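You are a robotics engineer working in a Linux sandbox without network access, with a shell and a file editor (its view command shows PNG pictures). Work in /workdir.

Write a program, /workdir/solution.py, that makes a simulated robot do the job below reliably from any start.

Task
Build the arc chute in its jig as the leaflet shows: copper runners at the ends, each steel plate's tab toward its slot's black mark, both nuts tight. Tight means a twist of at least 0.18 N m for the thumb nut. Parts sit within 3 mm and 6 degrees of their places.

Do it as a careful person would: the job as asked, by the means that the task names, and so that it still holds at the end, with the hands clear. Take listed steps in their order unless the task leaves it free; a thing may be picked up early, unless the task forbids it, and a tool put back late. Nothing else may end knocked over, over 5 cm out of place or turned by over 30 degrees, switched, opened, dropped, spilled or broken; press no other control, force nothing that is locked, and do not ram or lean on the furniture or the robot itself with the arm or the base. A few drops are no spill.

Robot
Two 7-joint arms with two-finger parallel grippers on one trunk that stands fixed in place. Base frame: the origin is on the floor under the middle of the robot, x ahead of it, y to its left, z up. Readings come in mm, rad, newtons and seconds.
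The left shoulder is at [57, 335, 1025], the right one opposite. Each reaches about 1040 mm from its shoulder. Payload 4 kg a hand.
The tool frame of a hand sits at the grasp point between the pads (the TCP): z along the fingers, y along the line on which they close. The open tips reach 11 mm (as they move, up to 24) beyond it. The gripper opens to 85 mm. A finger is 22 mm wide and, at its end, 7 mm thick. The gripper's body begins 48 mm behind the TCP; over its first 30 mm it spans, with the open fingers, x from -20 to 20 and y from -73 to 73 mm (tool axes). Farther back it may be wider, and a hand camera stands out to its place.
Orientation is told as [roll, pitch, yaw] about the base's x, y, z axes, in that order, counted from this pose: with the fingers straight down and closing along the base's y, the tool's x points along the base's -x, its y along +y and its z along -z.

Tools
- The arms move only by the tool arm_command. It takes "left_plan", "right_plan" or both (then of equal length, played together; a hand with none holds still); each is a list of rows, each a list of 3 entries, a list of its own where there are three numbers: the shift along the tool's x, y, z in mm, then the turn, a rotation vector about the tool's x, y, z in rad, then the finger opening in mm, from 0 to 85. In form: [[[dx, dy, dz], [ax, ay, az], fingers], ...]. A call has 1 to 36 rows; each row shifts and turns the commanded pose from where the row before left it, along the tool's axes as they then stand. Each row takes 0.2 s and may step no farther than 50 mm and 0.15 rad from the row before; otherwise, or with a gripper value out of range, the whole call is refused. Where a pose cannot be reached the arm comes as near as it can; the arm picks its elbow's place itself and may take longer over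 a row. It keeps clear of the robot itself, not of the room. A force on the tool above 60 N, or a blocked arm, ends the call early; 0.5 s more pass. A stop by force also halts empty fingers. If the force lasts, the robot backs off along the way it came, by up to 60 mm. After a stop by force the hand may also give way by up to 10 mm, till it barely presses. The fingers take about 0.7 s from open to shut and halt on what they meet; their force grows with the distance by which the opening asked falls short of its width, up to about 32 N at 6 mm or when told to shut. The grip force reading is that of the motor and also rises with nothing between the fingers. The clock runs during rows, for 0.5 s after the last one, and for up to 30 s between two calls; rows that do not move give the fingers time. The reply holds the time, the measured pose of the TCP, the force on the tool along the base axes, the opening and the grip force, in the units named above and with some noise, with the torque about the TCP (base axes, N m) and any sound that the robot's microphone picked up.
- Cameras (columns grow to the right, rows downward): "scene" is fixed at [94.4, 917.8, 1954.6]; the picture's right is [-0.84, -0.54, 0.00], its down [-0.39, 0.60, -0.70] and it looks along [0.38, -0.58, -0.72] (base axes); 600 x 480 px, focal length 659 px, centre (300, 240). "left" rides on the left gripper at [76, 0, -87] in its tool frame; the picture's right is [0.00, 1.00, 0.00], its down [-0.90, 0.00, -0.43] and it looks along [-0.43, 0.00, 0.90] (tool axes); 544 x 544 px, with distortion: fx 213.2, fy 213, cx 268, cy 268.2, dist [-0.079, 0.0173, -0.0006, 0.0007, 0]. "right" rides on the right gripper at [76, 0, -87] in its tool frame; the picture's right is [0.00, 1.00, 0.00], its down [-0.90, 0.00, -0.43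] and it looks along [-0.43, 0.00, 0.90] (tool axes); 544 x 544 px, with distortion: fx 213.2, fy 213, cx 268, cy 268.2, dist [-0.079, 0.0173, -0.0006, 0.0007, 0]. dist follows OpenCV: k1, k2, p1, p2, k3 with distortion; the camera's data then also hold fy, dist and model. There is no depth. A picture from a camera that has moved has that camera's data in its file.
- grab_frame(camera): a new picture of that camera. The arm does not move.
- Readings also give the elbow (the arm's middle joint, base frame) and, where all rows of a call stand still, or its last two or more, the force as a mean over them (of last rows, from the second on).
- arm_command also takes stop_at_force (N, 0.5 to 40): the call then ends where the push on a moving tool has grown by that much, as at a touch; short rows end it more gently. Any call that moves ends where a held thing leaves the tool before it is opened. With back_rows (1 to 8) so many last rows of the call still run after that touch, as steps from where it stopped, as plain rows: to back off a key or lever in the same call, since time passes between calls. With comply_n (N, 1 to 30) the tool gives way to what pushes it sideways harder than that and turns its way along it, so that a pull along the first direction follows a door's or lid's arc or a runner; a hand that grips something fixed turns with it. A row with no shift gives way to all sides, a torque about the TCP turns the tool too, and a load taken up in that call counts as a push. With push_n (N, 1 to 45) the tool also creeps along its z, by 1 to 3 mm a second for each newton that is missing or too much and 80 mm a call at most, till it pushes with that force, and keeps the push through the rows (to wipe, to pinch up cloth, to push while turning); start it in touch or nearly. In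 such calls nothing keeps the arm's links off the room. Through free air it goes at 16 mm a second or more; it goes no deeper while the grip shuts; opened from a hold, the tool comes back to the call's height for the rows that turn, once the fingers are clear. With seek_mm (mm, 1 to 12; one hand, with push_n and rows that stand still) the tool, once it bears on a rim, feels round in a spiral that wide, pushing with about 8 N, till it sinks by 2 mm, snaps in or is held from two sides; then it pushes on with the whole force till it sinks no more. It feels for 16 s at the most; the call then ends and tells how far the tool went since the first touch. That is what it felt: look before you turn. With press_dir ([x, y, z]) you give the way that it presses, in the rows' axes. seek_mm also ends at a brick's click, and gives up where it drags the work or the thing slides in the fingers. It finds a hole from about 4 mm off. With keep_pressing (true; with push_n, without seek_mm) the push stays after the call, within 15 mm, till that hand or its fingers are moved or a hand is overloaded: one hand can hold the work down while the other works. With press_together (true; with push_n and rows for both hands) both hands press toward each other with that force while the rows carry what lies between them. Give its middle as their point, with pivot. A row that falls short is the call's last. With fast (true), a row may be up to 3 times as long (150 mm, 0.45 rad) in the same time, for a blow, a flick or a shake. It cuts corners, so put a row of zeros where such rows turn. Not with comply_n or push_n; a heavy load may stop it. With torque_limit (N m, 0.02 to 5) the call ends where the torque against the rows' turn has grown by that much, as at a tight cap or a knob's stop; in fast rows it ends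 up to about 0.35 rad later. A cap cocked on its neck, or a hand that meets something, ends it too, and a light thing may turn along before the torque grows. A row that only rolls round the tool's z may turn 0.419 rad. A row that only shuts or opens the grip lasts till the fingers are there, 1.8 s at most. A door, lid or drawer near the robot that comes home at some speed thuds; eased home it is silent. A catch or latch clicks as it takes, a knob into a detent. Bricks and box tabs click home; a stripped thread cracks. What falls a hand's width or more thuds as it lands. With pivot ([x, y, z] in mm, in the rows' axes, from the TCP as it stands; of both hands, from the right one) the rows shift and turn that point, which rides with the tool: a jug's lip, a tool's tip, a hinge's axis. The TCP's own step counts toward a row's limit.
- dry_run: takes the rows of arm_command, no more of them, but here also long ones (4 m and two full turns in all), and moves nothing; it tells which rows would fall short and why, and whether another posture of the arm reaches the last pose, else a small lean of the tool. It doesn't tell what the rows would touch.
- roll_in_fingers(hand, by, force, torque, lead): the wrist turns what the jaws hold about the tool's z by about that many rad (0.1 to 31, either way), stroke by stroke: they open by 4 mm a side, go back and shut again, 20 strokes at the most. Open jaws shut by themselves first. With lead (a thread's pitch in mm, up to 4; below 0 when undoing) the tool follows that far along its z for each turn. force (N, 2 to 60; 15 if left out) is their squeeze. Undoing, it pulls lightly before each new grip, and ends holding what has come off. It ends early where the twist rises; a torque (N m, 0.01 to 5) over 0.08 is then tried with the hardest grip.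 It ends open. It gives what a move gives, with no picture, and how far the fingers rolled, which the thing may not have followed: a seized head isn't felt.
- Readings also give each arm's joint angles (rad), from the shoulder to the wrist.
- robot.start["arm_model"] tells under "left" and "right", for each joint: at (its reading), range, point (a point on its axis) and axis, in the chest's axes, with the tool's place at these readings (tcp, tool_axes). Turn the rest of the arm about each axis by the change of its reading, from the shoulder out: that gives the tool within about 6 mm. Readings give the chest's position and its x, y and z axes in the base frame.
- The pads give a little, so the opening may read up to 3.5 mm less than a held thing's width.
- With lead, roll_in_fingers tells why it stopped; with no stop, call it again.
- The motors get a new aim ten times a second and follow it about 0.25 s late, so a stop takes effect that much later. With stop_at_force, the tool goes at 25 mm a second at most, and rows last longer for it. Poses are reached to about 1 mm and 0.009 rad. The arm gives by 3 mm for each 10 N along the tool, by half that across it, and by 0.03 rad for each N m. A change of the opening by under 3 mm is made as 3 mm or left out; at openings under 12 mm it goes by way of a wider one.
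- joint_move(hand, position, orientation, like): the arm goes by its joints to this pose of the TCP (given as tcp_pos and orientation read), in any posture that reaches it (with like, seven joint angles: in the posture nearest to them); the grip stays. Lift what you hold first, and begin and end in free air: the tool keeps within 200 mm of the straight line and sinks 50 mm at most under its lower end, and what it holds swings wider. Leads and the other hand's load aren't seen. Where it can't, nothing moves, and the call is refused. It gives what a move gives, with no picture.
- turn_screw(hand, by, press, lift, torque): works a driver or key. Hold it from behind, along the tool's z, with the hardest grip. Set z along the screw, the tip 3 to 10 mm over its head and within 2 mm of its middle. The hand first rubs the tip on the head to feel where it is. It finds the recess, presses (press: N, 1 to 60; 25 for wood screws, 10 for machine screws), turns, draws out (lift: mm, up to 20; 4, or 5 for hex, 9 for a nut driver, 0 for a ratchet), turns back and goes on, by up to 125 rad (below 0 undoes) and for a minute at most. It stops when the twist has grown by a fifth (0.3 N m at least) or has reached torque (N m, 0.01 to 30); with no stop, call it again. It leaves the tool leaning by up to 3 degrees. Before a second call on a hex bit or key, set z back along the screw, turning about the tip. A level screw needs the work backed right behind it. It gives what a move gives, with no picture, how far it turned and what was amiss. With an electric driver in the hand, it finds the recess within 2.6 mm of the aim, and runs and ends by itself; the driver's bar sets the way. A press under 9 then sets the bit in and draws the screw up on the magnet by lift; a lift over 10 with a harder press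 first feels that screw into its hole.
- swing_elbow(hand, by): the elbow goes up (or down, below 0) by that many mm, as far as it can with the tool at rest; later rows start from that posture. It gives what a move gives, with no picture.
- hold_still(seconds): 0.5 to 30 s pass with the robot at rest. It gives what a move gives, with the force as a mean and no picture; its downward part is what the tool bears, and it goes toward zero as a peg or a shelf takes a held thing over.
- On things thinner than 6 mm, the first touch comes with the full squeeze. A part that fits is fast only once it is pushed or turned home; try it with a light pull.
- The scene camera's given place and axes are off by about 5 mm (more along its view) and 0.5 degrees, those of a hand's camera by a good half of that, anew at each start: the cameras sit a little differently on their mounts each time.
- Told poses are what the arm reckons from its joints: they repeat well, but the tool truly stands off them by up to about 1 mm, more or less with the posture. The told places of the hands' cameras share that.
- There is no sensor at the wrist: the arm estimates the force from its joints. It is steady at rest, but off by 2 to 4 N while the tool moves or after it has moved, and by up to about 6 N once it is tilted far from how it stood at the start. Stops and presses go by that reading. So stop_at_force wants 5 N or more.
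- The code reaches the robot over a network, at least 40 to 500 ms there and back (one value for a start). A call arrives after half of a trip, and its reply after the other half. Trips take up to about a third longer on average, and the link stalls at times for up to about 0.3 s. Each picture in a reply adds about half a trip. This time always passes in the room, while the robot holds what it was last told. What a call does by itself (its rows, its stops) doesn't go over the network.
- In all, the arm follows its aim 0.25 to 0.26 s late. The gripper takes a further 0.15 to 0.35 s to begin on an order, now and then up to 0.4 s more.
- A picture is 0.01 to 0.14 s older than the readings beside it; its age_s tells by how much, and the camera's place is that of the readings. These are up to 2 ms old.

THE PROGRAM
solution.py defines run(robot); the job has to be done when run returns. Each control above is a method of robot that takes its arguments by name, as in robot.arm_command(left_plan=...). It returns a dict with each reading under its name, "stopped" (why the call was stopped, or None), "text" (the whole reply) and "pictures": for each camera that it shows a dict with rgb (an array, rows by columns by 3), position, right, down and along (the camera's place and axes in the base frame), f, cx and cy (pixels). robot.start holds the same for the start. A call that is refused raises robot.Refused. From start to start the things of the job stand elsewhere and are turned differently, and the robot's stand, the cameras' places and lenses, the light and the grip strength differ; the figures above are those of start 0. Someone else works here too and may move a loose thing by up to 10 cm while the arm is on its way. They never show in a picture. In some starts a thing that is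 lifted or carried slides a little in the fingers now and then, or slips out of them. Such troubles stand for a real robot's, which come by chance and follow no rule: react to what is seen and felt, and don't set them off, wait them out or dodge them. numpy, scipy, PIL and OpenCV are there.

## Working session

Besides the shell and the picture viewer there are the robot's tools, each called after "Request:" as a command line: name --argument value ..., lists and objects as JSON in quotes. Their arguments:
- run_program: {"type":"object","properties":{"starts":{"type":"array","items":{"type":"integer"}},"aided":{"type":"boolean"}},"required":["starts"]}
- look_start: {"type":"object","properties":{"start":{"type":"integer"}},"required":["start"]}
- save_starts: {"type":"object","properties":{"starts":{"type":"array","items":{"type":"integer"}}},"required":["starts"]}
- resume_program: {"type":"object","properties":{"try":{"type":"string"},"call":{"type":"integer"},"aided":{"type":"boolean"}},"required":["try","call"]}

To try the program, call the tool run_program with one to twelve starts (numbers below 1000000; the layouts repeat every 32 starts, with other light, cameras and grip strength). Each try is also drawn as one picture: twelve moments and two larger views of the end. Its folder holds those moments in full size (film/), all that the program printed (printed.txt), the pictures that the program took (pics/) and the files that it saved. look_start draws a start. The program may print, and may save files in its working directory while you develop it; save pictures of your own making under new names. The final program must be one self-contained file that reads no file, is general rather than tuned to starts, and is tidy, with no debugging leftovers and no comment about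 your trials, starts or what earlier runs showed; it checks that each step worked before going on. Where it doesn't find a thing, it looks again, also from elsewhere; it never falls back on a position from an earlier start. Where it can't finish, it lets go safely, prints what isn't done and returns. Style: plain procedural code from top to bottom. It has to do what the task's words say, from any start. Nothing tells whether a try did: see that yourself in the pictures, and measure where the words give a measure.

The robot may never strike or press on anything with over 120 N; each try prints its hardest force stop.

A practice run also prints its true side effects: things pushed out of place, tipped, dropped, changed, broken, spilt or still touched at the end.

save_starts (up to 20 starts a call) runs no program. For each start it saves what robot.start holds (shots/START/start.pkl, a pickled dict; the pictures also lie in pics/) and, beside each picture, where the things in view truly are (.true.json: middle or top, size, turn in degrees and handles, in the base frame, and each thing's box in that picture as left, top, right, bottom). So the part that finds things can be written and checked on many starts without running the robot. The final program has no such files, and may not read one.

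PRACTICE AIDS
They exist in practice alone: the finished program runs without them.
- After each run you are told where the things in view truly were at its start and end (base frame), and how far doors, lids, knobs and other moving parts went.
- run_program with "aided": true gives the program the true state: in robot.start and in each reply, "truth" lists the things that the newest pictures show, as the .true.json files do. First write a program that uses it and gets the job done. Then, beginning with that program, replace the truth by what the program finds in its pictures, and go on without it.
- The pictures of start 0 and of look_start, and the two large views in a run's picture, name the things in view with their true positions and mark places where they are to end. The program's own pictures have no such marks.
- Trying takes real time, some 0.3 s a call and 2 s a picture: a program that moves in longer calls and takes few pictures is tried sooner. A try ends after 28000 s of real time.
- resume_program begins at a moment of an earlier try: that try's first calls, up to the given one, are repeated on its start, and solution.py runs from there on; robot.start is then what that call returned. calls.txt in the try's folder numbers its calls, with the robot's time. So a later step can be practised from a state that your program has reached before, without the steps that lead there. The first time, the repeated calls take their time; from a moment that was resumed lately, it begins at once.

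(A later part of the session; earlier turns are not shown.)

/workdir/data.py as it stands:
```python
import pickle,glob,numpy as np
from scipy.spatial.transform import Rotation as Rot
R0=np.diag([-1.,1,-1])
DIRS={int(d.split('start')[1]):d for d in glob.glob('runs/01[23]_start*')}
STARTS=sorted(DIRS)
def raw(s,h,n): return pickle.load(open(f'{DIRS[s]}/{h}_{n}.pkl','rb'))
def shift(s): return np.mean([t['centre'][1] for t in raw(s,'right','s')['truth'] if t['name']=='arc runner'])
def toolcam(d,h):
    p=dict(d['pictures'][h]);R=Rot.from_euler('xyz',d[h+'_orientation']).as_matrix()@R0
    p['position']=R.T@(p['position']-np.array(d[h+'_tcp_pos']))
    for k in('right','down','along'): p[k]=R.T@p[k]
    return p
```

```bash
cd /workdir; cat src/g_lost.py src/h_recover.py src/y_run.py src/z_dev.py
```

```text
# ---------------------------------------------------------------- finding a fallen plate

PLATE_MIDDLE = np.array([0, 0, 39.0])
# How a fallen plate may rest: the mean and the spread of its roll and of its turn in its own plane.
RESTS = ((90, 4, 0, 180), (90, 30, 0, 180), (0, 5, 90, 8), (0, 3, 0, 3), (0, 25, 0, 180))


def shine(view, tab, bright):
    """A picture with two more layers: where lit steel shows (copper for a runner), and where no bright box does."""
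    rgb = view["rgb"]
    if tab:
        metal = (1.8 * rgb.min(axis=2) - 0.8 * rgb.max(axis=2) - 65) / 60
    else:
        metal = (rgb[..., 0] - 1.5 * abs(rgb[..., 1:] - rgb[..., :1] * [0.6, 0.36]).sum(axis=2) - 40) / 90
    free = np.ones(metal.shape, np.uint8)
    for frame, size in bright:
        spots = np.array(list(itertools.product(np.linspace(-0.5, 0.5, 7), repeat=3))) + [0, 0, 0.5]
        spots = placed(inv(eye(view)) @ frame, spots * size)
        spots = spots[spots[:, 2] > 0.4 * norm(spots, axis=1)]
        if len(spots) > 2:
            cv2.fillConvexPoly(free, cv2.convexHull(np.rint(pixels(view, spots)).astype(np.int32)), 0)
    return dict(view, rgb=np.dstack([rgb, np.clip(metal, 0, 1), cv2.erode(free, np.ones((5, 5)))]))


def metal_at(views, points):
    """The share of the views in which these points look like lit metal."""
    shown, counted = 0, 0.5
    for view in views:
        local = placed(inv(eye(view)), points)
        metal, free = np.moveaxis(sampled(view["rgb"][..., 3:], pixels(view, local)), -1, 0)
        free = free * in_sight(view, local)
        shown, counted = shown + metal * free, counted + free
    return shown / counted


def likeness(turns, middles, tab, metal, views):
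    """How well plates at these poses match: a face that looks up is bright, or else the upper rims are."""
    rim, directions, _ = outline([plate_outline(tab)], step=7.0)
    axes = turns.as_matrix().transpose(0, 2, 1)
    points, outward = (rim - PLATE_MIDDLE) @ axes + middles[:, None], np.cross(directions, (0, -1, 0)) @ axes
    lying = abs(axes[:, None, 1, 2:]) > 0.55
    inner = metal(points - 3 * outward * lying)
    outer = sum(metal(points + np.where(lying, 3.5 * outward, side * axes[:, None, 1])) for side in (4, -4)) / 2
    notch = (abs(rim[:, 0]) < 12.5) & (rim[:, 2] < 36)
    weight = np.where(lying[..., 0], 1, np.clip((outward[..., 2] - 0.55) / 0.3, 0, 1) * ~notch)
    score = (weight * (inner - outer)).sum(axis=1) / (weight.sum(axis=1) + 1.5)
    for view in views:
        step = colour_at(view, points + 1.2 * outward) - colour_at(view, points - 1.2 * outward)
        score += np.tanh(norm(step[..., :3], axis=2) / 40).mean(axis=1) / len(views)
    lowest = points[..., 2].min(axis=1) - BENCH
    return score - 0.002 * lowest + 0.05 * np.minimum(lowest, 0)


def climb(turns, middles, judge, steps, dice):
    """Improves these poses by random trials; each step gives the trials' size and how many poses go on."""
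    for step, keep in steps:
        origin, trial = np.divmod(np.arange(len(middles) * 40), 40)
        scale = (step * dice.random(len(origin)) * (trial > 0))[:, None]
        turns = Rotation.from_rotvec(dice.normal(size=(len(origin), 3)) * scale / 25) * turns[origin]
        middles = middles[origin] + dice.normal(size=(len(origin), 3)) * scale
        scores = judge(turns, middles).reshape(-1, 40)
        best = (np.arange(len(scores)) * 40 + scores.argmax(axis=1))[np.argsort(-scores.max(axis=1))[:keep]]
        turns, middles = turns[best], middles[best]
    return turns, middles, scores.max()


def locate_plate(views, tab, near):
    """The pose of a loose plate round a place, and how well it matches."""
    bright = [(plate @ pose(z=61), (46, 7, 2)) for plate, _ in plates]
    bright += [(plate @ pose(13 * kind, 0, 62), (16, 7, 17)) for plate, kind in plates]
    bright += boxes_of("jig", things["jig"][0])[:3] + [box for frame in things["leaflet"] for box in boxes_of("leaflet", frame)]
    views, dice = [shine(view, tab, bright) for view in views], np.random.default_rng(0)
    corner = np.array([max(near[0] - 190, 500), near[1] - 180, BENCH])
    cells = corner + 2 * np.moveaxis(np.indices((200, 180, 55)), 0, -1)
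    volume = np.stack([metal_at(views, layer) for layer in cells])
    seeds = cells[volume >= min(0.6, volume.max())]
    volume = np.pad(volume, 1)

    def coarse(points):
        index = np.clip(np.rint((points - corner) / 2).astype(int) + 1, 0, np.array(volume.shape) - 1)
        return volume[index[..., 0], index[..., 1], index[..., 2]]

    def rough(turns, middles):
        return likeness(turns, middles, tab, coarse, [])

    def exact(turns, middles):
        return likeness(turns, middles, tab, lambda points: metal_at(views, points), views)

    rim, found, count = outline([plate_outline(tab)], step=8.0)[0] - PLATE_MIDDLE, [], 40000
    for roll, roll_spread, spin, spin_spread in RESTS:
        angles = dice.normal([0, roll, spin], [360, roll_spread, spin_spread], (count, 3))
        turns = Rotation.from_euler("ZXY", angles * dice.choice([1, -1], (count, 1)), degrees=True)
        spots = rim @ turns.as_matrix().transpose(0, 2, 1)
        upper = np.argmax(dice.random(spots.shape[:2]) + spots[..., 2] / 30 * (roll == 0), axis=1)
        middles = dice.choice(seeds, count) - spots[np.arange(count), upper]
        middles[::2, 2] = BENCH + 2 - spots[::2, :, 2].min(axis=1)
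        best = np.argsort(-rough(turns, middles))[:150]
        turns, middles, _ = climb(turns[best], middles[best], rough, [(6, 150), (5, 100), (4, 60), (3, 40), (2, 20)], dice)
        turns, middles, score = climb(turns, middles, exact, [(2, 20), (2, 12), (2, 8), (2, 5)] + [(1.2, 3)] * 8, dice)
        found.append((score, pose(*middles[0], *turns[0].as_euler("ZYX", degrees=True)) @ pose(*-PLATE_MIDDLE)))
    LOG("located", [score for score, _ in found])  #dev
    score, plate = max(found, key=lambda entry: entry[0])
    plate = raised(plate, -abs(plate[2, 1]))
    middle = placed(plate, PLATE_MIDDLE)
    if abs(plate[2, 1]) > 0.993 and middle[2] < BENCH + 4.5:
        plate = pose(*middle[:2], BENCH + 1, heading(plate), 0, 90 * np.sign(plate[2, 1])) @ pose(*-PLATE_MIDDLE)
    return plate @ pose(yaw=180 * (tab == 0 and plate[0, 0] < 0)), score


# ---------------------------------------------------------------- picking up a fallen plate

def search_plate(robot, tab, near):
    """Looks at a place from several sides for a fallen plate. Returns its pose, or None."""
    hand = "left" if near[1] > 0 else "right"
    x, y = np.clip(near[0], 600, 760), np.clip(near[1], -520, 520)
    park(robot, OTHER[hand])
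    views = []
    for ahead, aside, lean in ((-20, 140, 25), (30, 60, 30), (30, -30, 30), (-20, -140, 25), (-120, -70, 40), (-130, 40, 40)):
        spot = leaning(x + ahead, y + aside * SIDE[hand], CARRY + 25, 0, lean)
        travel(robot, hand, drawn_in(hand, spot), lane=800, width=85, rest=1)
        views.append(look(robot, hand))
    plate, score = locate_plate(views, tab, (x, y))
    LOG("found", plate @ pose(*PLATE_MIDDLE), score)  #dev
    return plate if score > 0.92 else None


def plate_grips(plate, tab):
    """Ways to pinch a loose plate: cost, tool pose at the tips, the plate's axis and point between them, its span."""
    edges = [(0, (0, 0, z), 44) for z in (28, 18, 10, 40, 52)] + [(2, (-18, 0, 31), 62), (2, (15 * tab, 0, 39), 78)]
    faces = [(1, (x * side, 0, z), 2) for x, z in ((13, 53), (0, 52), (14, 36), (17, 10)) for side in (1, -1)]
    for (axis, middle, span), sense, swing in itertools.product(edges + faces, (1, -1), range(-56, 57, 8)):
        closing = sense * plate[:3, axis]
        if abs(closing[2]) > 0.75:
            continue
        down = closing * closing[2] - [0, 0, 1]
        along = Rotation.from_rotvec(closing * swing, degrees=True).apply(down / norm(down))
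        frame = np.eye(4)
        frame[:3] = np.column_stack([np.cross(closing, along), closing, along, placed(plate, middle)])
        cost = 40 + 0.2 * abs(swing) + 0.2 * norm(middle - PLATE_MIDDLE)
        if axis == 1:
            if placed(inv(frame) @ plate, plate_outline(tab))[:, 2].min() > -32:
                yield cost, frame @ pose(z=10), axis, middle, span
            continue
        slant = np.arccos(min(abs(along @ plate[:3, 1]), 1))
        direct = axis == 0 and middle[2] < 30 and slant < 0.45
        for overlap, extra in ((7, 0), (3.5, 4), (1, 8)):
            if slant < (0.9 if overlap > 1 else 0.5):
                depth = (overlap - 11 * np.sin(slant)) / np.cos(slant)
                yield cost - 35 * direct + extra + 20 * slant, frame @ pose(z=depth), axis, middle, span


def plan_pickup(plate, tab, margin):
    """The best of these ways that a hand can reach with this margin to all else; None if there is none."""
    best, least, boxes = None, np.inf, obstacles()
    for cost, tips, axis, middle, span in sorted(plate_grips(plate, tab), key=lambda way: way[0]):
        for hand, gap in itertools.product(SIDE, (7, 3.5)):
            width = min(span + 2 * gap, 85)
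            hold = tips @ pose(z=-tip_reach(width))
            total = cost + (7 - gap) + norm(stretch(hand, hold)) / 100
            back = hold @ pose(z=-45)
            way = [hold @ pose(z=-2.5), back, raised(hold, 30), raised(hold, LOW), raised(back, 40), raised(back, 90)]
            if total > least or not all(reachable(hand, frame) for frame in (hold, way[3], way[5])):
                continue
            outside = hand_points(width)
            floor = placed(way[0], outside)[:, 2] - BENCH + np.where(outside[:, 2] > 0, 5, -3)
            room = floor.min()
            for frame in way:
                room = min(room, clearance(placed(frame, outside), boxes)) if room > margin else room
            total += 6 * max(5 - room, 0)
            if room > margin and total < least:
                least, best = total, (hand, hold, width, axis, middle, span)
    LOG("pickup", least, best)  #dev
    return best


def hand_over(robot, hand, held, tab):
    """Passes a plate that is held by its edges to the other hand. Returns that hand and the plate's pose in it, or None."""
    other, side = OTHER[hand], SIDE[hand]
    meeting = [pose(610, housing[hand][1, 3], BENCH + LOW, 0, 0, 45 * side) @ pose(yaw=yaw) for yaw in (0, 180)]
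    plate = min(meeting, key=lambda frame: (frame @ inv(held))[2, 2])
    travel(robot, hand, plate @ inv(held), CARRY - 30, 620)
    plate = plate @ pose(yaw=180 * (tab == 0 and plate[0, 0] < 0))
    hold = plate @ pinch(pose(), tab, 180 * (plate[0, 0] < 0), 30)
    travel(robot, other, hold @ pose(z=-60), width=30)
    move(robot, other, hold, step=5, stop_at_force=12)
    if norm(tool(other)[:3, 3] - hold[:3, 3]) < 3:
        grip(robot, other, 0)
    holding[other] = opening[other] == 0 and 0.9 < reading[other + "_width"] < 4
    if not holding[other]:
        reach_for(robot, other, hold @ pose(z=-60), width=30)
        park(robot, other)
        return None
    held = squared(inv(tool(other)) @ plate, 1, (0, 0, 65))
    grip(robot, hand, 62)
    reach_for(robot, hand, aim[hand] @ pose(z=-70))
    park(robot, hand, *LOOKOUTS[0])
    reach_for(robot, other, pose(*plate[:2, 3], BENCH + LOW, 180 * (plate[0, 0] < 0)) @ inv(held))
    watch(robot, hand)
    return other, held


def lay_flat(robot, hand, held, tab, by_faces):
    """Lays the held plate on the barest place near the hand."""
    azimuth = np.clip(attitude(hand, aim[hand])[0] * SIDE[hand], -135, 90) * SIDE[hand]
    hold = leaning(0, 0, 0, azimuth, 0) @ pose(roll=20 * by_faces)
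    corners = placed(hold @ held, plate_outline(tab))
    lowest = min(corners[:, 2].min(), placed(hold, hand_points(round(reading[hand + "_width"])))[:, 2].min())
    hold = pose(*barest_place(hand) - [*corners[:, :2].mean(axis=0), lowest]) @ hold
    travel(robot, hand, raised(hold, 15), hold[2, 3] + LOW + 25, 650)
    move(robot, hand, raised(hold, 1), step=3, stop_at_force=6)
    grip(robot, hand, min(reading[hand + "_width"] + 25, 85))
    reach_for(robot, hand, raised(aim[hand], 70), step=15)


def make_room(robot, place):
    """Moves the loose part that crowds this place most to another; tells whether there was one."""
    parts = [(norm(np.maximum(abs(placed(inv(frame), place)[:2]) - np.array(SIZE[kind][:2]) / 2, 0)), kind, frame)
             for kind in (*SEAT, "nut") for frame in things[kind]]
    for gap, kind, frame in sorted(parts, key=lambda part: part[0]):
        grasped = gap < 70 and grasp(robot, kind, frame, 0, False)
        if grasped:
            hand, held, _ = grasped
            lay_down(robot, hand, kind, held, 0, place)
            return True
    return False


def pick_up(robot, plate, tab, plan):
    """Pinches a fallen plate and passes it on, or lays it flat for a better grip. Returns a hand and the plate's pose in it."""
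    hand, hold, width, axis, middle, span = plan
    park(robot, OTHER[hand])
    travel(robot, hand, hold @ pose(z=-45), width=width)
    if move(robot, hand, hold @ pose(z=-8), step=5, stop_at_force=12):
        move(robot, hand, hold @ pose(z=3), step=1.5, stop_at_force=8)
    LOG("touched", inv(hold) @ tool(hand))  #dev
    # A hard squeeze would push the plate's edges out from between the very tips.
    seize(robot, hand, max(span - 4, 0))
    check_hold()
    held = squared(inv(tool(hand)) @ plate, axis, middle)
    reach_for(robot, hand, raised(aim[hand], 30), raised(aim[hand], LOW), step=10)
    fit_to_pass = axis == 0 and middle[2] < 30 and abs(held[0, 2]) > 0.9 and abs(reading[hand + "_width"] - span) < 2.5
    passed = fit_to_pass and hand_over(robot, hand, held, tab)
    if passed:
        return passed
    lay_flat(robot, hand, held, tab, axis == 1)
    raise Lost(hand)


def recover_plate(robot, tab, near):
    """Finds a fallen plate, round a place or farther off, and takes it up. Returns the hand and the plate's pose in it."""
    for aside in (0, 0, 0, -220, 220, -440, 440):
        survey(robot, LOOSE)
        plate = search_plate(robot, tab, (690, near[1] + aside) if aside else near)
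        if plate is None:
            if not aside:
                make_room(robot, near)
            continue
        near = placed(plate, PLATE_MIDDLE)
        if plate[2, 2] > 0.98 and abs(plate[0, 0]) > 0.95 and clearance(near[None], obstacles()) > 12:
            hand = "left" if near[1] > 0 else "right"
            watch(robot, OTHER[hand])
            return hand, take_plate(robot, hand, plate, tab)
        plan = plan_pickup(plate, tab, 4)
        if plan or not make_room(robot, near):
            plan = plan or plan_pickup(plate, tab, 1)
            if plan is None:
                raise Unfinished("a fallen plate lies where the fingers cannot get at it")
            return pick_up(robot, plate, tab, plan)
    raise Unfinished("a plate that had slipped from the fingers was not found")


def fit_plate(robot, hand, plate, place, mark):
    """Brings a plate from its rack into a slot, and picks it up again if it slips."""
    tab, near = abs(mark), None
    for _ in range(14):
        try:
            if near is None:
                watch(robot, OTHER[hand])
                held = take_plate(robot, hand, plate, tab)
            else:
                hand, held = recover_plate(robot, tab, near)
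            if held[0, 0] * mark < 0:
                held = turn_plate(robot, hand, held)
            insert_plate(robot, hand, held, place, mark)
        except Lost as lost:
            hand = lost.args[0]
            LOG("LOST", tool(hand))  #dev
        near = tool(hand)[:3, 3]
        at_slot = norm(near[:2] - seat_of(hand, place, mark)[:2, 3]) < 45
        for free in SIDE:
            if holding[free]:
                grip(robot, free, 6 if reading[free + "_width"] < 4 else 85)
        reach_for(robot, hand, raised(aim[hand], 32), step=15)
        if at_slot and seated(robot, hand, place, mark):
            plates.append((seat_of(hand, place, mark), tab))
            return
    raise Unfinished("a plate kept slipping from the fingers")


def fit_plates(robot, marks):
    """Puts in the runners, then the plates whose marks face the robot, then the others."""
    for mark, hands in ((0, ("right", "left")), (-1, ("left", "right")), (1, ("right", "left"))):
        places = [place for place, found in zip(SLOTS, marks) if found == mark]
        for hand in hands:
            side, middle = SIDE[hand], housing[hand][1, 3]
            stock = [plate for plate, tab in plates if tab == abs(mark) and side * (plate[1, 3] - middle) > 130]
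            for plate in sorted(stock, key=lambda plate: side * plate[1, 3])[:len(places)]:
                place = max(places, key=lambda place: side * place)
                places.remove(place)
                plates[:] = [entry for entry in plates if entry[0] is not plate]
                fit_plate(robot, hand, plate, place, mark)
        if places:
            raise Unfinished("there are too few plates in the racks")


# ---------------------------------------------------------------- the job

def study(robot, hand, wide):
    """Calibrates a hand's camera on the jig and finds the rack on its side. Returns the marks, the rack and its plates."""
    side, jig, close = SIDE[hand], things["jig"][0], []
    for spot, width in (((-35, 0, 165, 0, 35), 85), ((-10, 20 * side, 165, -90 * side, 35), 85),
                        ((-25, 170 * side, 155, -90 * side, 57), 30)):
        travel(robot, hand, jig @ leaning(*spot), width=width, rest=1)
        close.append(look(robot, hand))
    housing[hand] = calibrate(close + [wide], jig)
    rough = max(things["rack"], key=lambda frame: side * frame[1, 3])
    for aside in (150, 130, 170):
        travel(robot, hand, rough @ leaning(-30, aside * side, 165, 0, 30), width=85, rest=1)
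        view = look(robot, hand)
        rack = refine(view, rack_edges(side), rough)
        stock = [] if rack is None else read_rack(view, rack)
        LOG("stock", hand, rack, housing[hand], [tab for _, tab in stock])  #dev
        if sorted(tab for _, tab in stock) == [0] + [1] * 6:
            return read_marks(close[1], housing[hand]), rack, stock
    raise Unfinished(f"the plates in the {hand} rack could not be made out")


def prepare(robot):
    """Finds the jig, the racks and their plates, and returns the slots' marks."""
    trouble = Unfinished("the jig and its racks were not found")
    for attempt in range(len(LOOKOUTS)):
        survey(robot, ("jig", "rack", *LOOSE), attempt)
        if not things["jig"] or len(things["rack"]) < 2:
            continue
        try:
            marks, racks, stocks = zip(*(study(robot, hand, wide) for hand, wide in zip(SIDE, surveyed)))
        except Unfinished as unclear:
            trouble = unclear
            continue
        if marks[0] == marks[1]:
            things.update(rack=list(racks), jig=[housing["left"]])
            plates[:] = stocks[0] + stocks[1]
            return marks[0]
    raise trouble


def withdraw(robot):
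    """Lays down what a hand may still hold, and takes both hands clear."""
    for hand in SIDE:
        try:
            if holding[hand] and reading[hand + "_width"] > opening[hand] + 0.9:
                put_down(robot, hand)
            holding[hand] = False
            park(robot, hand)
        except (Unfinished, Lost, robot.Refused):
            print(f"The {hand} hand could not be taken clear.")


def run(robot):
    reading.update(robot.start)
    for hand in SIDE:
        aim[hand], opening[hand], holding[hand] = tool(hand), 85, False
    steps = ["runners and plates", *SEAT, "nuts"]
    try:
        for hand in SIDE:
            unwind(robot, hand, *LOOKOUTS[0])
        fit_plates(robot, prepare(robot))
        for kind in SEAT:
            steps.pop(0)
            stack(robot, kind)
        steps.pop(0)
        for side in SIDE.values():
            start_nut(robot, STUD * side)
        loose = [hand for hand in SIDE if not fasten(robot, hand)]
        if loose:
            raise Unfinished(f"the {' and the '.join(loose)} nut could not be made tight")
        print("The arc chute is built and both nuts are tight.")
    except (Unfinished, robot.Refused) as trouble:
        print(f"Stopped because {trouble}. Not done: {', '.join(steps)}.")
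        LOG("UNFINISHED", trouble)  #dev
    withdraw(robot)




import pickle as _pk, traceback as _tb
_F = {}
def _fmt(a):
    if isinstance(a, np.ndarray) and a.shape == (4, 4):
        return "<%.1f %.1f %.1f | %.1f %.1f %.1f>" % (*a[:3, 3], *Rotation.from_matrix(a[:3, :3]).as_euler("ZYX", degrees=True))
    if isinstance(a, (float, np.floating)): return "%.2f" % a
    if isinstance(a, (list, tuple, np.ndarray)): return "[" + " ".join(_fmt(x) for x in a) + "]"
    return str(a)
def LOG(*a):
    if "f" in _F: print("#", *[_fmt(x) for x in a], file=_F["f"], flush=True)
    elif _F.get("echo"): print("#", *[_fmt(x) for x in a])
class _Rec:
    def __init__(s, robot): s.r = robot; s.start = robot.start; s.Refused = robot.Refused; s.n = 0; s.k = 0
    def __getattr__(s, name):
        def call(**k):
            fake = False
            if name == "arm_command" and _F.get("drop") is not None:
                key = "left_plan" if "left_plan" in k else "right_plan"; rows = k[key]
                if rows[-1][2] == 0 and _F.get("lo", 0) < reading[key[:-5] + "_width"] < _F.get("hi", 4) and "stop_at_force" not in k:
                    for i, row in enumerate(rows):
                        _F["drop"] -= norm(row[0])
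                        if _F["drop"] < 0:
                            rows = (rows + [[[0, 0, 0], [0, 0, 0], 0.0]] * 4)[:i + 4]
                            k[key] = rows[:i] + [[a, b, reading[key[:-5] + "_width"] + 4] for a, b, _ in rows[i:]] + [[[0, 0, 0], [0, 0, 0], 0.0]] * 3
                            _F["drop"] = None; LOG("SABOTAGE"); fake = True; break
            r = getattr(s.r, name)(**k); s.n += 1
            if fake: r["stopped"] = "the held thing left the tool (dev) " + key[:-5] + " hand"
            odd = {a: b for a, b in r.items() if not a.startswith(("left_", "right_", "chest", "taken", "stopped in", "the left tool", "the right tool", "left joints", "right joints")) and a not in ("stopped", "text", "clock", "pictures", "truth")}
            if odd: LOG("odd", str(odd)[:250])
            st = [f.name for f in _tb.extract_stack()[:-1]]; st = st[st.index("run") + 2:] if "run" in st else st
            st = ">".join(x for x in st if x not in ("move", "look", "<listcomp>"))
            if name == "grab_frame":
                h = k["camera"]; p = dict(r["pictures"][h]); p["rgb"] = cv2.imencode(".png", p["rgb"])[1]
                _pk.dump(dict(pic=p, hand=h, truth=r.get("truth"), reading={a: b for a, b in reading.items() if a not in ("pictures", "truth", "arm_model")},
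                              mount=dict(mount), gains=dict(gains), housing=dict(housing), where=st), open(f"p{s.k:03d}.pkl", "wb"))
                print(s.n, f"PIC p{s.k:03d}", h, st, file=_F["f"], flush=True); s.k += 1
            else:
                h = k.get("hand") or ("left" if "left_plan" in k else "right")
                if h + "_tcp_pos" in r and name != "hold_still":
                    o = np.degrees(r[h + "_orientation"]); T = pose(*r[h + "_tcp_pos"], o[2], o[1], o[0]) @ pose(pitch=180)
                    print(s.n, "t%.0f" % r["clock"], h[0], st, _fmt(T), "w", r[h + "_width"], "F", r[h + "_ft_force"], "Tz", r[h + "_wrist_torque"][2], "J" + ",".join("%.1f" % q for q in r[h + "_joint angles"]), r.get("heard") or "", "STOP " + r["stopped"][:90] if r["stopped"] else "", file=_F["f"], flush=True)
            return r
        return call
_run = run
def run(robot):
    _F["f"] = open("log.txt", "w")
    try: _run(_Rec(robot))
    except Exception: print(_tb.format_exc()[-100:]); LOG(_tb.format_exc())
```

```bash
cd /workdir; cat tests/all.py; cat state.py; cat rep.py; cat dev.py; cat ed.py
```

```text
_fit, _bring, _tipping = fit_plate, bring, tipping
_rng, _seen = [], set()
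def _dice(robot):
    if not _rng: _rng.append(np.random.default_rng(int(robot.start["pictures"]["scene"]["rgb"].sum()) + SEED))
    return _rng[0]
def fit_plate(robot, hand, plate, place, mark):
    r = _dice(robot); _F["lo"], _F["hi"] = 0, 4
    far = 30 + 100 + abs(plate[1, 3] - housing[hand][1, 3]) + abs(place) + 75
    _F["drop"] = None if r.random() > CHANCE else r.uniform(25, far)
    _fit(robot, hand, plate, place, mark)
    _F["drop"] = None
def bring(robot, kind, along):
    r = _dice(robot); _F["lo"], _F["hi"] = 20, 60
    _F["drop"] = r.uniform(25, 420) if (kind, along) not in _seen and r.random() < TOP else None
    _seen.add((kind, along))
    hand = _bring(robot, kind, along)
    _F["drop"] = None
    return hand
SEED, CHANCE, TOP = 0, 0.12, 0.6
import sys,pickle,numpy as np
d=pickle.load(open(f'/workdir/runs/{sys.argv[1]}/p{int(sys.argv[2]):03d}.pkl','rb'))
print("def restore(robot):\n    reading.update(robot.start)")
for n in('mount','gains','housing'):
    for h,v in d[n].items(): print(f"    {n}['{h}'] = np.array({np.round(np.array(v,float),6).tolist()})")
print("    for h in SIDE: aim[h], opening[h], holding[h] = tool(h), (0 if reading[h+'_finger_force'] > 15 else min(85, round(reading[h+'_width']))), reading[h+'_finger_force'] > 15")
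print("    things['jig'] = [housing['left']]")
import sys,glob,re,pickle
for d in sorted(glob.glob(f'/workdir/runs/{sys.argv[1]}_start*'),key=lambda d:int(d.split('start')[1])):
    L=open(d+'/log.txt').read().split('\n');out=[];last='0 t0';press=[];strokes=[];grips=[]
    for l in L:
        if re.match(r'\d+ t\d',l): last=l
        n=last.split()[0]
        short=lambda l:re.sub(r' F \[.*?STOP.*?\): ',' STOP ',l).replace('fit_plates>fit_plate>','').replace('>reach_for','')[:135]
        if 'STOP' in l and not re.search(r'(turn_plate|thread|press|pick_up|recover_plate|lay_flat|set_down|right_nut) <.*force on|torque grew|it sank|left the tool|\(dev\)',l): out.append(short(l))
        m=re.match(r'# measure \[.*?\] \S+ \[(.*?)\] (\S+)',l)
        if m and (max(abs(float(x)) for x in m.group(1).split())>3 or float(m.group(2))<.6): out.append(f'{n} slid [{m.group(1)}] {m.group(2)}')
        if re.match(r'# (UNFIN|Traceback|NOTE|LOST|odd|found|SABO)|\w+Error',l): out.append(n+' '+l[2:230])
        if l.startswith('# stand') and abs(float(l.split()[-1][:-1]))>2: out.append(n+' '+l)
        if l.startswith('# plan') and ('False' in l or 'None' in l): out.append(n+' '+l[2:150])
        if l.startswith('# pickup'): out.append(n+' '+l[2:150])
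        if l.startswith('# refine') and (float(l.split()[-1])<.55): out.append(n+' '+l)
        if l.startswith('# pressed'): press.append('%.1f'%float(l.split()[-1])+('' if 'True' in l else '!'))
        if l.startswith('# stroke'): strokes.append('.' if float(l.split()[2])>110 else '%d'%(float(l.split()[2])/10))
        if l.startswith('# gripped'): grips.append(' '.join(l.split()[2:4])[1:])
    print('==',d.split('/')[-1],*last.split()[:2])
    if 's' in sys.argv[2:]: print('   press',*press,'| strokes',''.join(strokes),'| grips',', '.join(grips))
    odd=[o.split()[0] for o in out if 'out of reach' in o and ' odd ' in o]
    if odd: print('   short at',*odd[:12])
    for o in out:
        if not('out of reach' in o and ' odd ' in o): print('  ',re.sub(r'(\d)\.\d\b',r'\1',o) if 'slid' not in o else o)
import glob,types,sys
import data
from data import *
def load():
    m=types.ModuleType('sol');exec(compile(''.join(open(f).read() for f in sorted(glob.glob('/workdir/src/[a-z]_*.py'))),'sol','exec'),m.__dict__);return m
S=load()
np.set_printoptions(precision=2,suppress=True,linewidth=200)
def view(d,h=None):
    h=h or list(d['pictures'])[0]
    S.reading.update({k:v for k,v in d.items() if k!='pictures'});return S.as_view(h,d['pictures'][h])
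def views(s):
    S.mount.clear();S.gains.clear()
    return {h:{n:view(raw(s,h,n),h) for n in('s','r','j0','j1','w')} for h in('left','right')}
def draw(v,frame,edges,sc=3,crop=None,col=(255,0,255),im=None):
    import cv2
    at=S.pixels(v,S.placed(frame,edges[0]))
    if im is None: im=cv2.resize(np.clip(v['rgb'],0,255).astype(np.uint8),None,fx=sc,fy=sc,interpolation=cv2.INTER_CUBIC)
    for a,ok in zip(at,S.in_sight(v,S.placed(frame,edges[0]))): cv2.circle(im,tuple(int(round((c+.5)*sc-.5)) for c in a),1,col if ok else (255,255,0),-1)
    if crop:
        c=at.mean(0);x,y=[int(np.clip(k-crop/2,0,544-crop)*sc) for k in c];im=im[y:y+crop*sc,x:x+crop*sc]
    return im
def sheet(ims,cols,out='v/a.png'):
    from PIL import Image
    h=max(i.shape[0] for i in ims);w=max(i.shape[1] for i in ims);W=np.zeros((h*-(-len(ims)//cols),w*cols,3),np.uint8)
    for k,i in enumerate(ims): W[k//cols*h:k//cols*h+i.shape[0],k%cols*w:k%cols*w+i.shape[1]]=i
    Image.fromarray(W).save(out)

def rec(run,k):
    import cv2
    d=pickle.load(open(f'/workdir/runs/{run}/p{k:03d}.pkl','rb'));d['pic']['rgb']=cv2.imdecode(d['pic']['rgb'],1)
    for n in('reading','mount','gains','housing'): getattr(S,n).clear();getattr(S,n).update(d[n])
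    v=S.as_view(d['hand'],d['pic']);v['truth']=d['truth'];v['where']=d['where'];return v
def img(v): return np.clip(v['rgb'],0,255).astype(np.uint8)
S._F['echo']=1
import re
def sub(f, *pairs):
    p='/workdir/src/'+f; s=open(p).read()
    for a,b in zip(pairs[::2],pairs[1::2]):
        assert s.count(a)==1,(f,a,s.count(a)); s=s.replace(a,b)
    open(p,'w').write(s)
def func(f,name,new):
    p='/workdir/src/'+f; s=open(p).read()
    m=re.search(r'^def '+name+r'\(.*?(?=^\n\n(?:def |# ---|@)|\n\n*\Z)',s,re.S|re.M); assert m,name
    old=m.group(0); s=s.replace(old,new.strip('\n')+('\n' if old.endswith('\n') else '')); open(p,'w').write(s)
```

```bash
cd /workdir; sed -n '/^4[0-9] /,/^9[0-9] /p' runs/032_start104/log.txt | cut -c1-230 | head -90
```

```text
40 PIC p010 left fit_plates>fit_plate>fit_plate>recover_plate>survey
41 PIC p011 right fit_plates>fit_plate>fit_plate>recover_plate>survey
# find hood <647.5 320.0 740.0 | -72.0 0.0 0.0> 0.69
# find filter <610.0 -430.0 740.0 | -51.0 0.0 0.0> 0.96
# find grille <582.5 -82.5 740.0 | -48.0 0.0 0.0> 0.86
# find nut <580.0 472.5 740.0 | 0.0 0.0 0.0> 1.00
# find nut <755.0 -465.0 740.0 | 0.0 0.0 0.0> 1.00
# find leaflet <960.0 -25.0 740.0 | 12.0 0.0 0.0> 0.85
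42 t111 l fit_plates>fit_plate>fit_plate>recover_plate>search_plate>park>travel>reach_for <469.9 450.3 1079.4 | 0.1 -25.2 180.0> w 85.3 F [0.1, -0.1, 0.2] Tz 0.13 J-0.5,0.0,-0.1,1.8,-0.2,0.9,0.5  
43 t115 r fit_plates>fit_plate>fit_plate>recover_plate>search_plate>travel>reach_for <619.4 -196.9 905.2 | -0.0 -25.0 -179.9> w 85.3 F [0.7, 1.5, 1.6] Tz -0.02 J0.2,0.5,-0.1,1.8,0.4,0.5,-0.6  
44 PIC p012 right fit_plates>fit_plate>fit_plate>recover_plate>search_plate
45 t117 r fit_plates>fit_plate>fit_plate>recover_plate>search_plate>travel>reach_for <669.0 -116.6 906.0 | 0.0 -29.8 180.0> w 85.3 F [-0.3, 0.2, 2.4] Tz -0.17 J0.5,0.6,0.0,1.6,0.4,0.5,-0.8  
46 PIC p013 right fit_plates>fit_plate>fit_plate>recover_plate>search_plate
47 t120 r fit_plates>fit_plate>fit_plate>recover_plate>search_plate>travel>reach_for <668.3 -26.8 905.3 | 0.0 -29.8 179.9> w 85.3 F [0.1, 0.8, 0.5] Tz -0.07 J0.6,0.7,0.1,1.4,0.4,0.6,-0.9  
48 PIC p014 right fit_plates>fit_plate>fit_plate>recover_plate>search_plate
49 t123 r fit_plates>fit_plate>fit_plate>recover_plate>search_plate>travel>reach_for <618.8 82.9 905.5 | -0.1 -25.3 -179.8> w 85.3 F [-0.2, 1.2, 2.2] Tz -0.13 J0.8,0.8,0.0,1.2,0.4,0.9,-1.0  
50 PIC p015 right fit_plates>fit_plate>fit_plate>recover_plate>search_plate
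51 t126 r fit_plates>fit_plate>fit_plate>recover_plate>search_plate>travel>reach_for <518.1 13.4 906.3 | 0.0 -39.8 -179.7> w 85.3 F [-0.1, 0.3, 2.2] Tz -0.09 J1.3,0.6,0.5,1.9,0.7,0.4,-1.6  
52 PIC p016 right fit_plates>fit_plate>fit_plate>recover_plate>search_plate
53 t129 r fit_plates>fit_plate>fit_plate>recover_plate>search_plate>travel>reach_for <508.2 -96.7 905.9 | -0.3 -40.2 179.9> w 85.3 F [-0.5, 0.1, 0.8] Tz -0.03 J1.4,0.5,0.8,2.2,0.9,0.1,-1.6  
54 PIC p017 right fit_plates>fit_plate>fit_plate>recover_plate>search_plate
# located [1.71 1.71 0.94 0.64 1.71]
# found <724.3 -165.3 741.0 | -86.9 0.0 -90.0> 1.71
# pickup 50.89 [right <724.3 -165.3 748.5 | -86.9 0.0 180.0> 85 2 [0 0 39] 78]
55 t141 l fit_plates>fit_plate>fit_plate>recover_plate>pick_up>park>travel>reach_for <469.9 449.9 1079.6 | 0.0 -25.2 180.0> w 85.3 F [0.6, -1.0, -0.3] Tz 0.14 J-0.5,0.0,-0.1,1.8,-0.2,0.9,0.5  
56 t146 r fit_plates>fit_plate>fit_plate>recover_plate>pick_up>travel>reach_for <724.5 -164.9 794.3 | -86.8 -0.1 -179.9> w 85.3 F [0.5, 0.8, 0.9] Tz -0.12 J0.3,1.2,0.2,0.7,-0.2,1.3,-1.7  
57 t148 r fit_plates>fit_plate>fit_plate>recover_plate>pick_up <724.4 -165.0 756.4 | -86.8 -0.1 180.0> w 85.3 F [-1.1, 1.7, 0.2] Tz 0.06 J0.3,1.2,0.2,0.8,-0.2,1.2,-1.7  
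58 t150 r fit_plates>fit_plate>fit_plate>recover_plate>pick_up <724.9 -164.9 750.6 | -86.8 -0.1 180.0> w 85.3 F [-1.0, 0.6, 1.4] Tz 0.12 J0.3,1.2,0.2,0.8,-0.2,1.2,-1.7  STOP stopped in row 8 (right hand): the force on the tool cha
# touched <-0.3 -0.6 -2.1 | -0.1 0.1 -0.0>
59 t153 r fit_plates>fit_plate>fit_plate>recover_plate>pick_up>seize>grip <726.0 -165.0 756.4 | -87.1 0.1 179.9> w 74.4 F [0.0, 0.6, 3.8] Tz -0.05 J0.3,1.2,0.2,0.7,-0.2,1.2,-1.7  STOP stopped in row 1 (right hand): the held thing 
# LOST <726.0 -165.0 756.4 | -87.1 0.1 179.9>
60 t154 r fit_plates>fit_plate>fit_plate>grip <725.1 -165.2 754.2 | -87.1 0.1 179.9> w 85.3 F [-0.1, 1.1, 0.5] Tz -0.14 J0.3,1.2,0.2,0.7,-0.2,1.2,-1.7  
61 t155 r fit_plates>fit_plate>fit_plate>reach_for <725.3 -165.0 786.7 | -87.1 0.1 -180.0> w 85.3 F [0.8, 2.9, 0.2] Tz -0.01 J0.3,1.2,0.2,0.7,-0.2,1.3,-1.7  
62 t158 l fit_plates>fit_plate>fit_plate>recover_plate>survey>park>travel>reach_for <510.5 269.4 1080.0 | 0.0 -25.2 180.0> w 85.3 F [0.4, 0.2, -0.7] Tz 0.05 J-0.2,0.1,-0.4,1.8,0.1,0.9,-0.3  
63 t163 r fit_plates>fit_plate>fit_plate>recover_plate>survey>park>travel>reach_for <511.0 -270.1 1079.8 | -0.2 -25.0 179.9> w 85.3 F [-0.4, 0.1, 2.0] Tz 0.04 J0.2,0.1,0.1,1.8,0.1,0.9,-0.2  
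64 PIC p018 left fit_plates>fit_plate>fit_plate>recover_plate>survey
65 PIC p019 right fit_plates>fit_plate>fit_plate>recover_plate>survey
# find hood <647.5 320.0 740.0 | -72.0 0.0 0.0> 0.68
# find filter <610.0 -430.0 740.0 | -51.0 0.0 0.0> 0.96
# find grille <582.5 -85.0 740.0 | -48.0 0.0 0.0> 0.86
# find nut <580.0 472.5 740.0 | 0.0 0.0 0.0> 1.00
# find nut <755.0 -465.0 740.0 | 0.0 0.0 0.0> 1.00
# find leaflet <960.0 -27.5 740.0 | 12.0 0.0 0.0> 0.87
66 t172 l fit_plates>fit_plate>fit_plate>recover_plate>search_plate>park>travel>reach_for <470.2 450.3 1079.6 | 0.0 -25.2 180.0> w 85.3 F [0.8, -0.1, -1.7] Tz 0.1 J-0.5,0.0,-0.1,1.8,-0.2,0.9,0.5  
67 t175 r fit_plates>fit_plate>fit_plate>recover_plate>search_plate>travel>reach_for <706.2 -304.6 905.5 | 0.3 -25.0 179.9> w 85.3 F [0.9, 0.9, 2.0] Tz -0.11 J0.1,0.6,0.1,1.5,-0.0,0.6,-0.0  
68 PIC p020 right fit_plates>fit_plate>fit_plate>recover_plate>search_plate
69 t178 r fit_plates>fit_plate>fit_plate>recover_plate>search_plate>travel>reach_for <756.1 -224.4 906.4 | -0.1 -29.8 -179.8> w 85.3 F [-0.9, 0.5, 1.4] Tz -0.13 J0.3,0.7,0.1,1.4,0.0,0.5,-0.2  
70 PIC p021 right fit_plates>fit_plate>fit_plate>recover_plate>search_plate
71 t181 r fit_plates>fit_plate>fit_plate>recover_plate>search_plate>travel>reach_for <756.0 -134.9 906.3 | -0.1 -29.8 -179.8> w 85.3 F [0.3, 1.5, 1.0] Tz -0.07 J0.5,0.8,0.2,1.3,0.0,0.6,-0.4  
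72 PIC p022 right fit_plates>fit_plate>fit_plate>recover_plate>search_plate
73 t184 r fit_plates>fit_plate>fit_plate>recover_plate>search_plate>travel>reach_for <705.6 -25.0 905.7 | 0.0 -25.2 -179.9> w 85.3 F [0.8, 0.5, 1.1] Tz 0.02 J0.7,0.8,0.3,1.2,0.0,0.8,-0.5  
74 PIC p023 right fit_plates>fit_plate>fit_plate>recover_plate>search_plate
75 t187 r fit_plates>fit_plate>fit_plate>recover_plate>search_plate>travel>reach_for <605.8 -94.9 906.6 | 0.1 -39.9 180.0> w 85.3 F [0.4, 1.3, 1.6] Tz -0.13 J1.0,0.6,0.6,1.9,0.2,0.1,-0.8  
76 PIC p024 right fit_plates>fit_plate>fit_plate>recover_plate>search_plate
77 t190 r fit_plates>fit_plate>fit_plate>recover_plate>search_plate>travel>reach_for <596.2 -205.1 905.6 | 0.1 -39.9 180.0> w 85.3 F [1.6, -0.5, 1.8] Tz 0.13 J0.7,0.5,0.5,2.1,0.3,-0.1,-0.6  
78 PIC p025 right fit_plates>fit_plate>fit_plate>recover_plate>search_plate
# located [1.73 1.73 0.49 0.66 1.73]
# found <724.8 -165.3 741.0 | -87.2 0.0 -90.0> 1.73
# pickup 50.90 [right <724.8 -165.3 748.5 | -87.2 0.0 -180.0> 85 2 [0 0 39] 78]
79 t201 l fit_plates>fit_plate>fit_plate>recover_plate>pick_up>park>travel>reach_for <470.2 450.3 1080.0 | -0.1 -24.8 -179.7> w 85.3 F [-0.3, 0.1, -1.2] Tz 0.14 J-0.5,0.0,-0.1,1.8,-0.2,0.9,0.5  
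80 t206 r fit_plates>fit_plate>fit_plate>recover_plate>pick_up>travel>reach_for <724.6 -164.9 794.3 | -87.4 0.1 -179.7> w 85.3 F [0.9, -0.8, 1.0] Tz -0.11 J0.4,1.2,0.5,0.7,-0.4,1.3,-1.6  
81 t208 r fit_plates>fit_plate>fit_plate>recover_plate>pick_up <724.7 -165.8 756.0 | -87.4 0.0 -179.8> w 85.3 F [-0.5, 1.2, 1.8] Tz 0.02 J0.4,1.2,0.4,0.8,-0.4,1.2,-1.6  
82 t211 r fit_plates>fit_plate>fit_plate>recover_plate>pick_up <725.2 -165.4 750.7 | -87.4 0.0 -180.0> w 85.3 F [-0.5, 0.6, 2.3] Tz 0.08 J0.4,1.2,0.4,0.8,-0.4,1.2,-1.6  STOP stopped in row 8 (right hand): the force on the tool cha
# touched <0.1 -0.4 -2.2 | 0.2 -0.0 -0.0>
83 t212 r fit_plates>fit_plate>fit_plate>recover_plate>pick_up>seize>grip <725.9 -165.1 754.9 | -87.3 0.1 -179.9> w 75.1 F [-0.5, -1.6, 9.8] Tz -0.03 J0.4,1.2,0.4,0.8,-0.4,1.2,-1.6  
84 t213 r fit_plates>fit_plate>fit_plate>recover_plate>pick_up>reach_for <724.5 -165.4 766.0 | -87.4 0.1 179.8> w 74.9 F [-2.2, 0.0, -0.4] Tz -0.14 J0.4,1.2,0.4,0.7,-0.4,1.3,-1.6  STOP stopped in row 3 (right hand): the held thing
# LOST <724.5 -165.4 766.0 | -87.4 0.1 179.8>
85 t214 r fit_plates>fit_plate>fit_plate>grip <724.5 -165.1 765.9 | -87.3 0.0 179.8> w 85.3 F [-1.6, -0.2, 1.1] Tz -0.2 J0.4,1.2,0.4,0.7,-0.4,1.3,-1.6  
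86 t216 r fit_plates>fit_plate>fit_plate>reach_for <724.6 -165.8 798.1 | -87.3 0.0 179.9> w 85.3 F [0.4, -0.1, 0.6] Tz -0.03 J0.4,1.2,0.4,0.7,-0.4,1.3,-1.6  
87 t218 l fit_plates>fit_plate>fit_plate>recover_plate>survey>park>travel>reach_for <510.2 270.5 1079.8 | 0.0 -24.8 -179.7> w 85.3 F [0.7, -0.7, -0.6] Tz 0.03 J-0.2,0.1,-0.4,1.8,0.1,0.9,-0.3  
88 t223 r fit_plates>fit_plate>fit_plate>recover_plate>survey>park>travel>reach_for <509.8 -270.0 1079.6 | -0.2 -25.3 -179.9> w 85.3 F [0.5, 0.7, 0.4] Tz -0.03 J0.5,0.0,0.3,1.8,0.1,0.9,-0.2  
89 PIC p026 left fit_plates>fit_plate>fit_plate>recover_plate>survey
90 PIC p027 right fit_plates>fit_plate>fit_plate>recover_plate>survey
```

```bash
cd /workdir; grep -h "pick_up>seize" runs/03*_start*/log.txt | sed 's/fit_plates>fit_plate>//' | cut -c1-150 | awk '{print $1,$2,$3,$12,$13}' | tr '\n' ';'; echo; python3 rep.py 032 | sed -n '/start104/,/start105/p' | head -40
```

```text
159 t415 l w 43.9;221 t574 l w 43.9;293 t768 r w 2.3;321 t845 r w 43.9;112 t265 l w 2.2;144 t348 l w 44.0;299 t714 r w 62.2;329 t787 r w 44.0;385 t929 r w 62.2;416 t1004 r w 44.0;475 t1143 r w 44.0;212 t495 r w 2.4;244 t576 r w 44.0;307 t736 l w 44.0;59 t153 r w 74.4;83 t212 r w 75.1;108 t274 r w 74.4;132 t334 r w 75.7;158 t398 r w 71.5;184 t461 r w 75.1;208 t522 r w 74.9;232 t581 r w 70.7;260 t650 r w 77.2;284 t710 r w 70.5;308 t770 r w 72.0;333 t833 r w 78.0;359 t899 r w 74.9;94 t230 l w 62.0;122 t300 l w 44.0;273 t660 l w 2.4;303 t733 l w 44.0;403 t946 r w 2.4;432 t1015 r w 44.0;
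== 032_start104 363 t908
   31 SABOTAGE
   32 LOST <638 -56 869 | -0 -30 179>
   53 found <724 -165 741 | -86 0 -90> 1.71
   53 pickup 50.89 [right <724 -165 748 | -86 0 180> 85 2 [0 0 39] 78]
   59 LOST <726 -165 756 | -87 0 179>
   77 found <724 -165 741 | -87 0 -90> 1.73
   77 pickup 50.90 [right <724 -165 748 | -87 0 -180> 85 2 [0 0 39] 78]
   84 LOST <724 -165 766 | -87 0 179>
   102 found <724 -165 741 | -87 0 -90> 1.72
   102 pickup 50.90 [right <724 -165 748 | -87 0 -180> 85 2 [0 0 39] 78]
   108 LOST <726 -165 757 | -87 0 -179>
   126 found <724 -165 741 | -87 0 -90> 1.72
   126 pickup 50.89 [right <724 -165 748 | -87 0 180> 85 2 [0 0 39] 78]
   132 LOST <724 -165 755 | -87 0 179>
   152 found <723 -165 741 | -87 0 -90> 1.73
   152 pickup 50.89 [right <723 -165 748 | -87 0 -180> 85 2 [0 0 39] 78]
   158 LOST <726 -165 757 | -87 0 -179>
   178 found <722 -165 741 | -86 -0 -90> 1.72
   178 pickup 50.88 [right <722 -165 748 | -86 0 180> 85 2 [0 0 39] 78]
   184 LOST <724 -165 756 | -86 0 180>
   202 found <722 -165 741 | -86 -0 -90> 1.72
   202 pickup 50.88 [right <722 -165 748 | -86 0 -180> 85 2 [0 0 39] 78]
   208 LOST <725 -164 755 | -87 0 179>
   226 found <723 -165 741 | -86 0 -90> 1.72
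   226 pickup 50.89 [right <723 -165 748 | -86 0 -180> 85 2 [0 0 39] 78]
   232 LOST <725 -165 758 | -86 0 -179>
   254 found <720 -165 741 | -86 0 -90> 1.72
   254 pickup 50.85 [right <720 -165 748 | -86 0 -180> 85 2 [0 0 39] 78]
   260 LOST <721 -165 756 | -86 0 180>
   278 found <720 -165 741 | -86 -0 -90> 1.73
   278 pickup 50.85 [right <720 -165 748 | -86 0 180> 85 2 [0 0 39] 78]
   284 LOST <721 -164 758 | -85 -0 179>
   302 found <718 -165 741 | -85 -0 -90> 1.72
   302 pickup 50.84 [right <718 -165 748 | -85 0 180> 85 2 [0 0 39] 78]
   308 LOST <720 -165 757 | -85 0 180>
   327 found <717 -165 741 | -85 0 -90> 1.72
   327 pickup 50.83 [right <717 -165 748 | -85 0 180> 85 2 [0 0 39] 78]
   333 LOST <719 -165 757 | -85 0 179>
   353 found <717 -164 741 | -85 0 -90> 1.72
```

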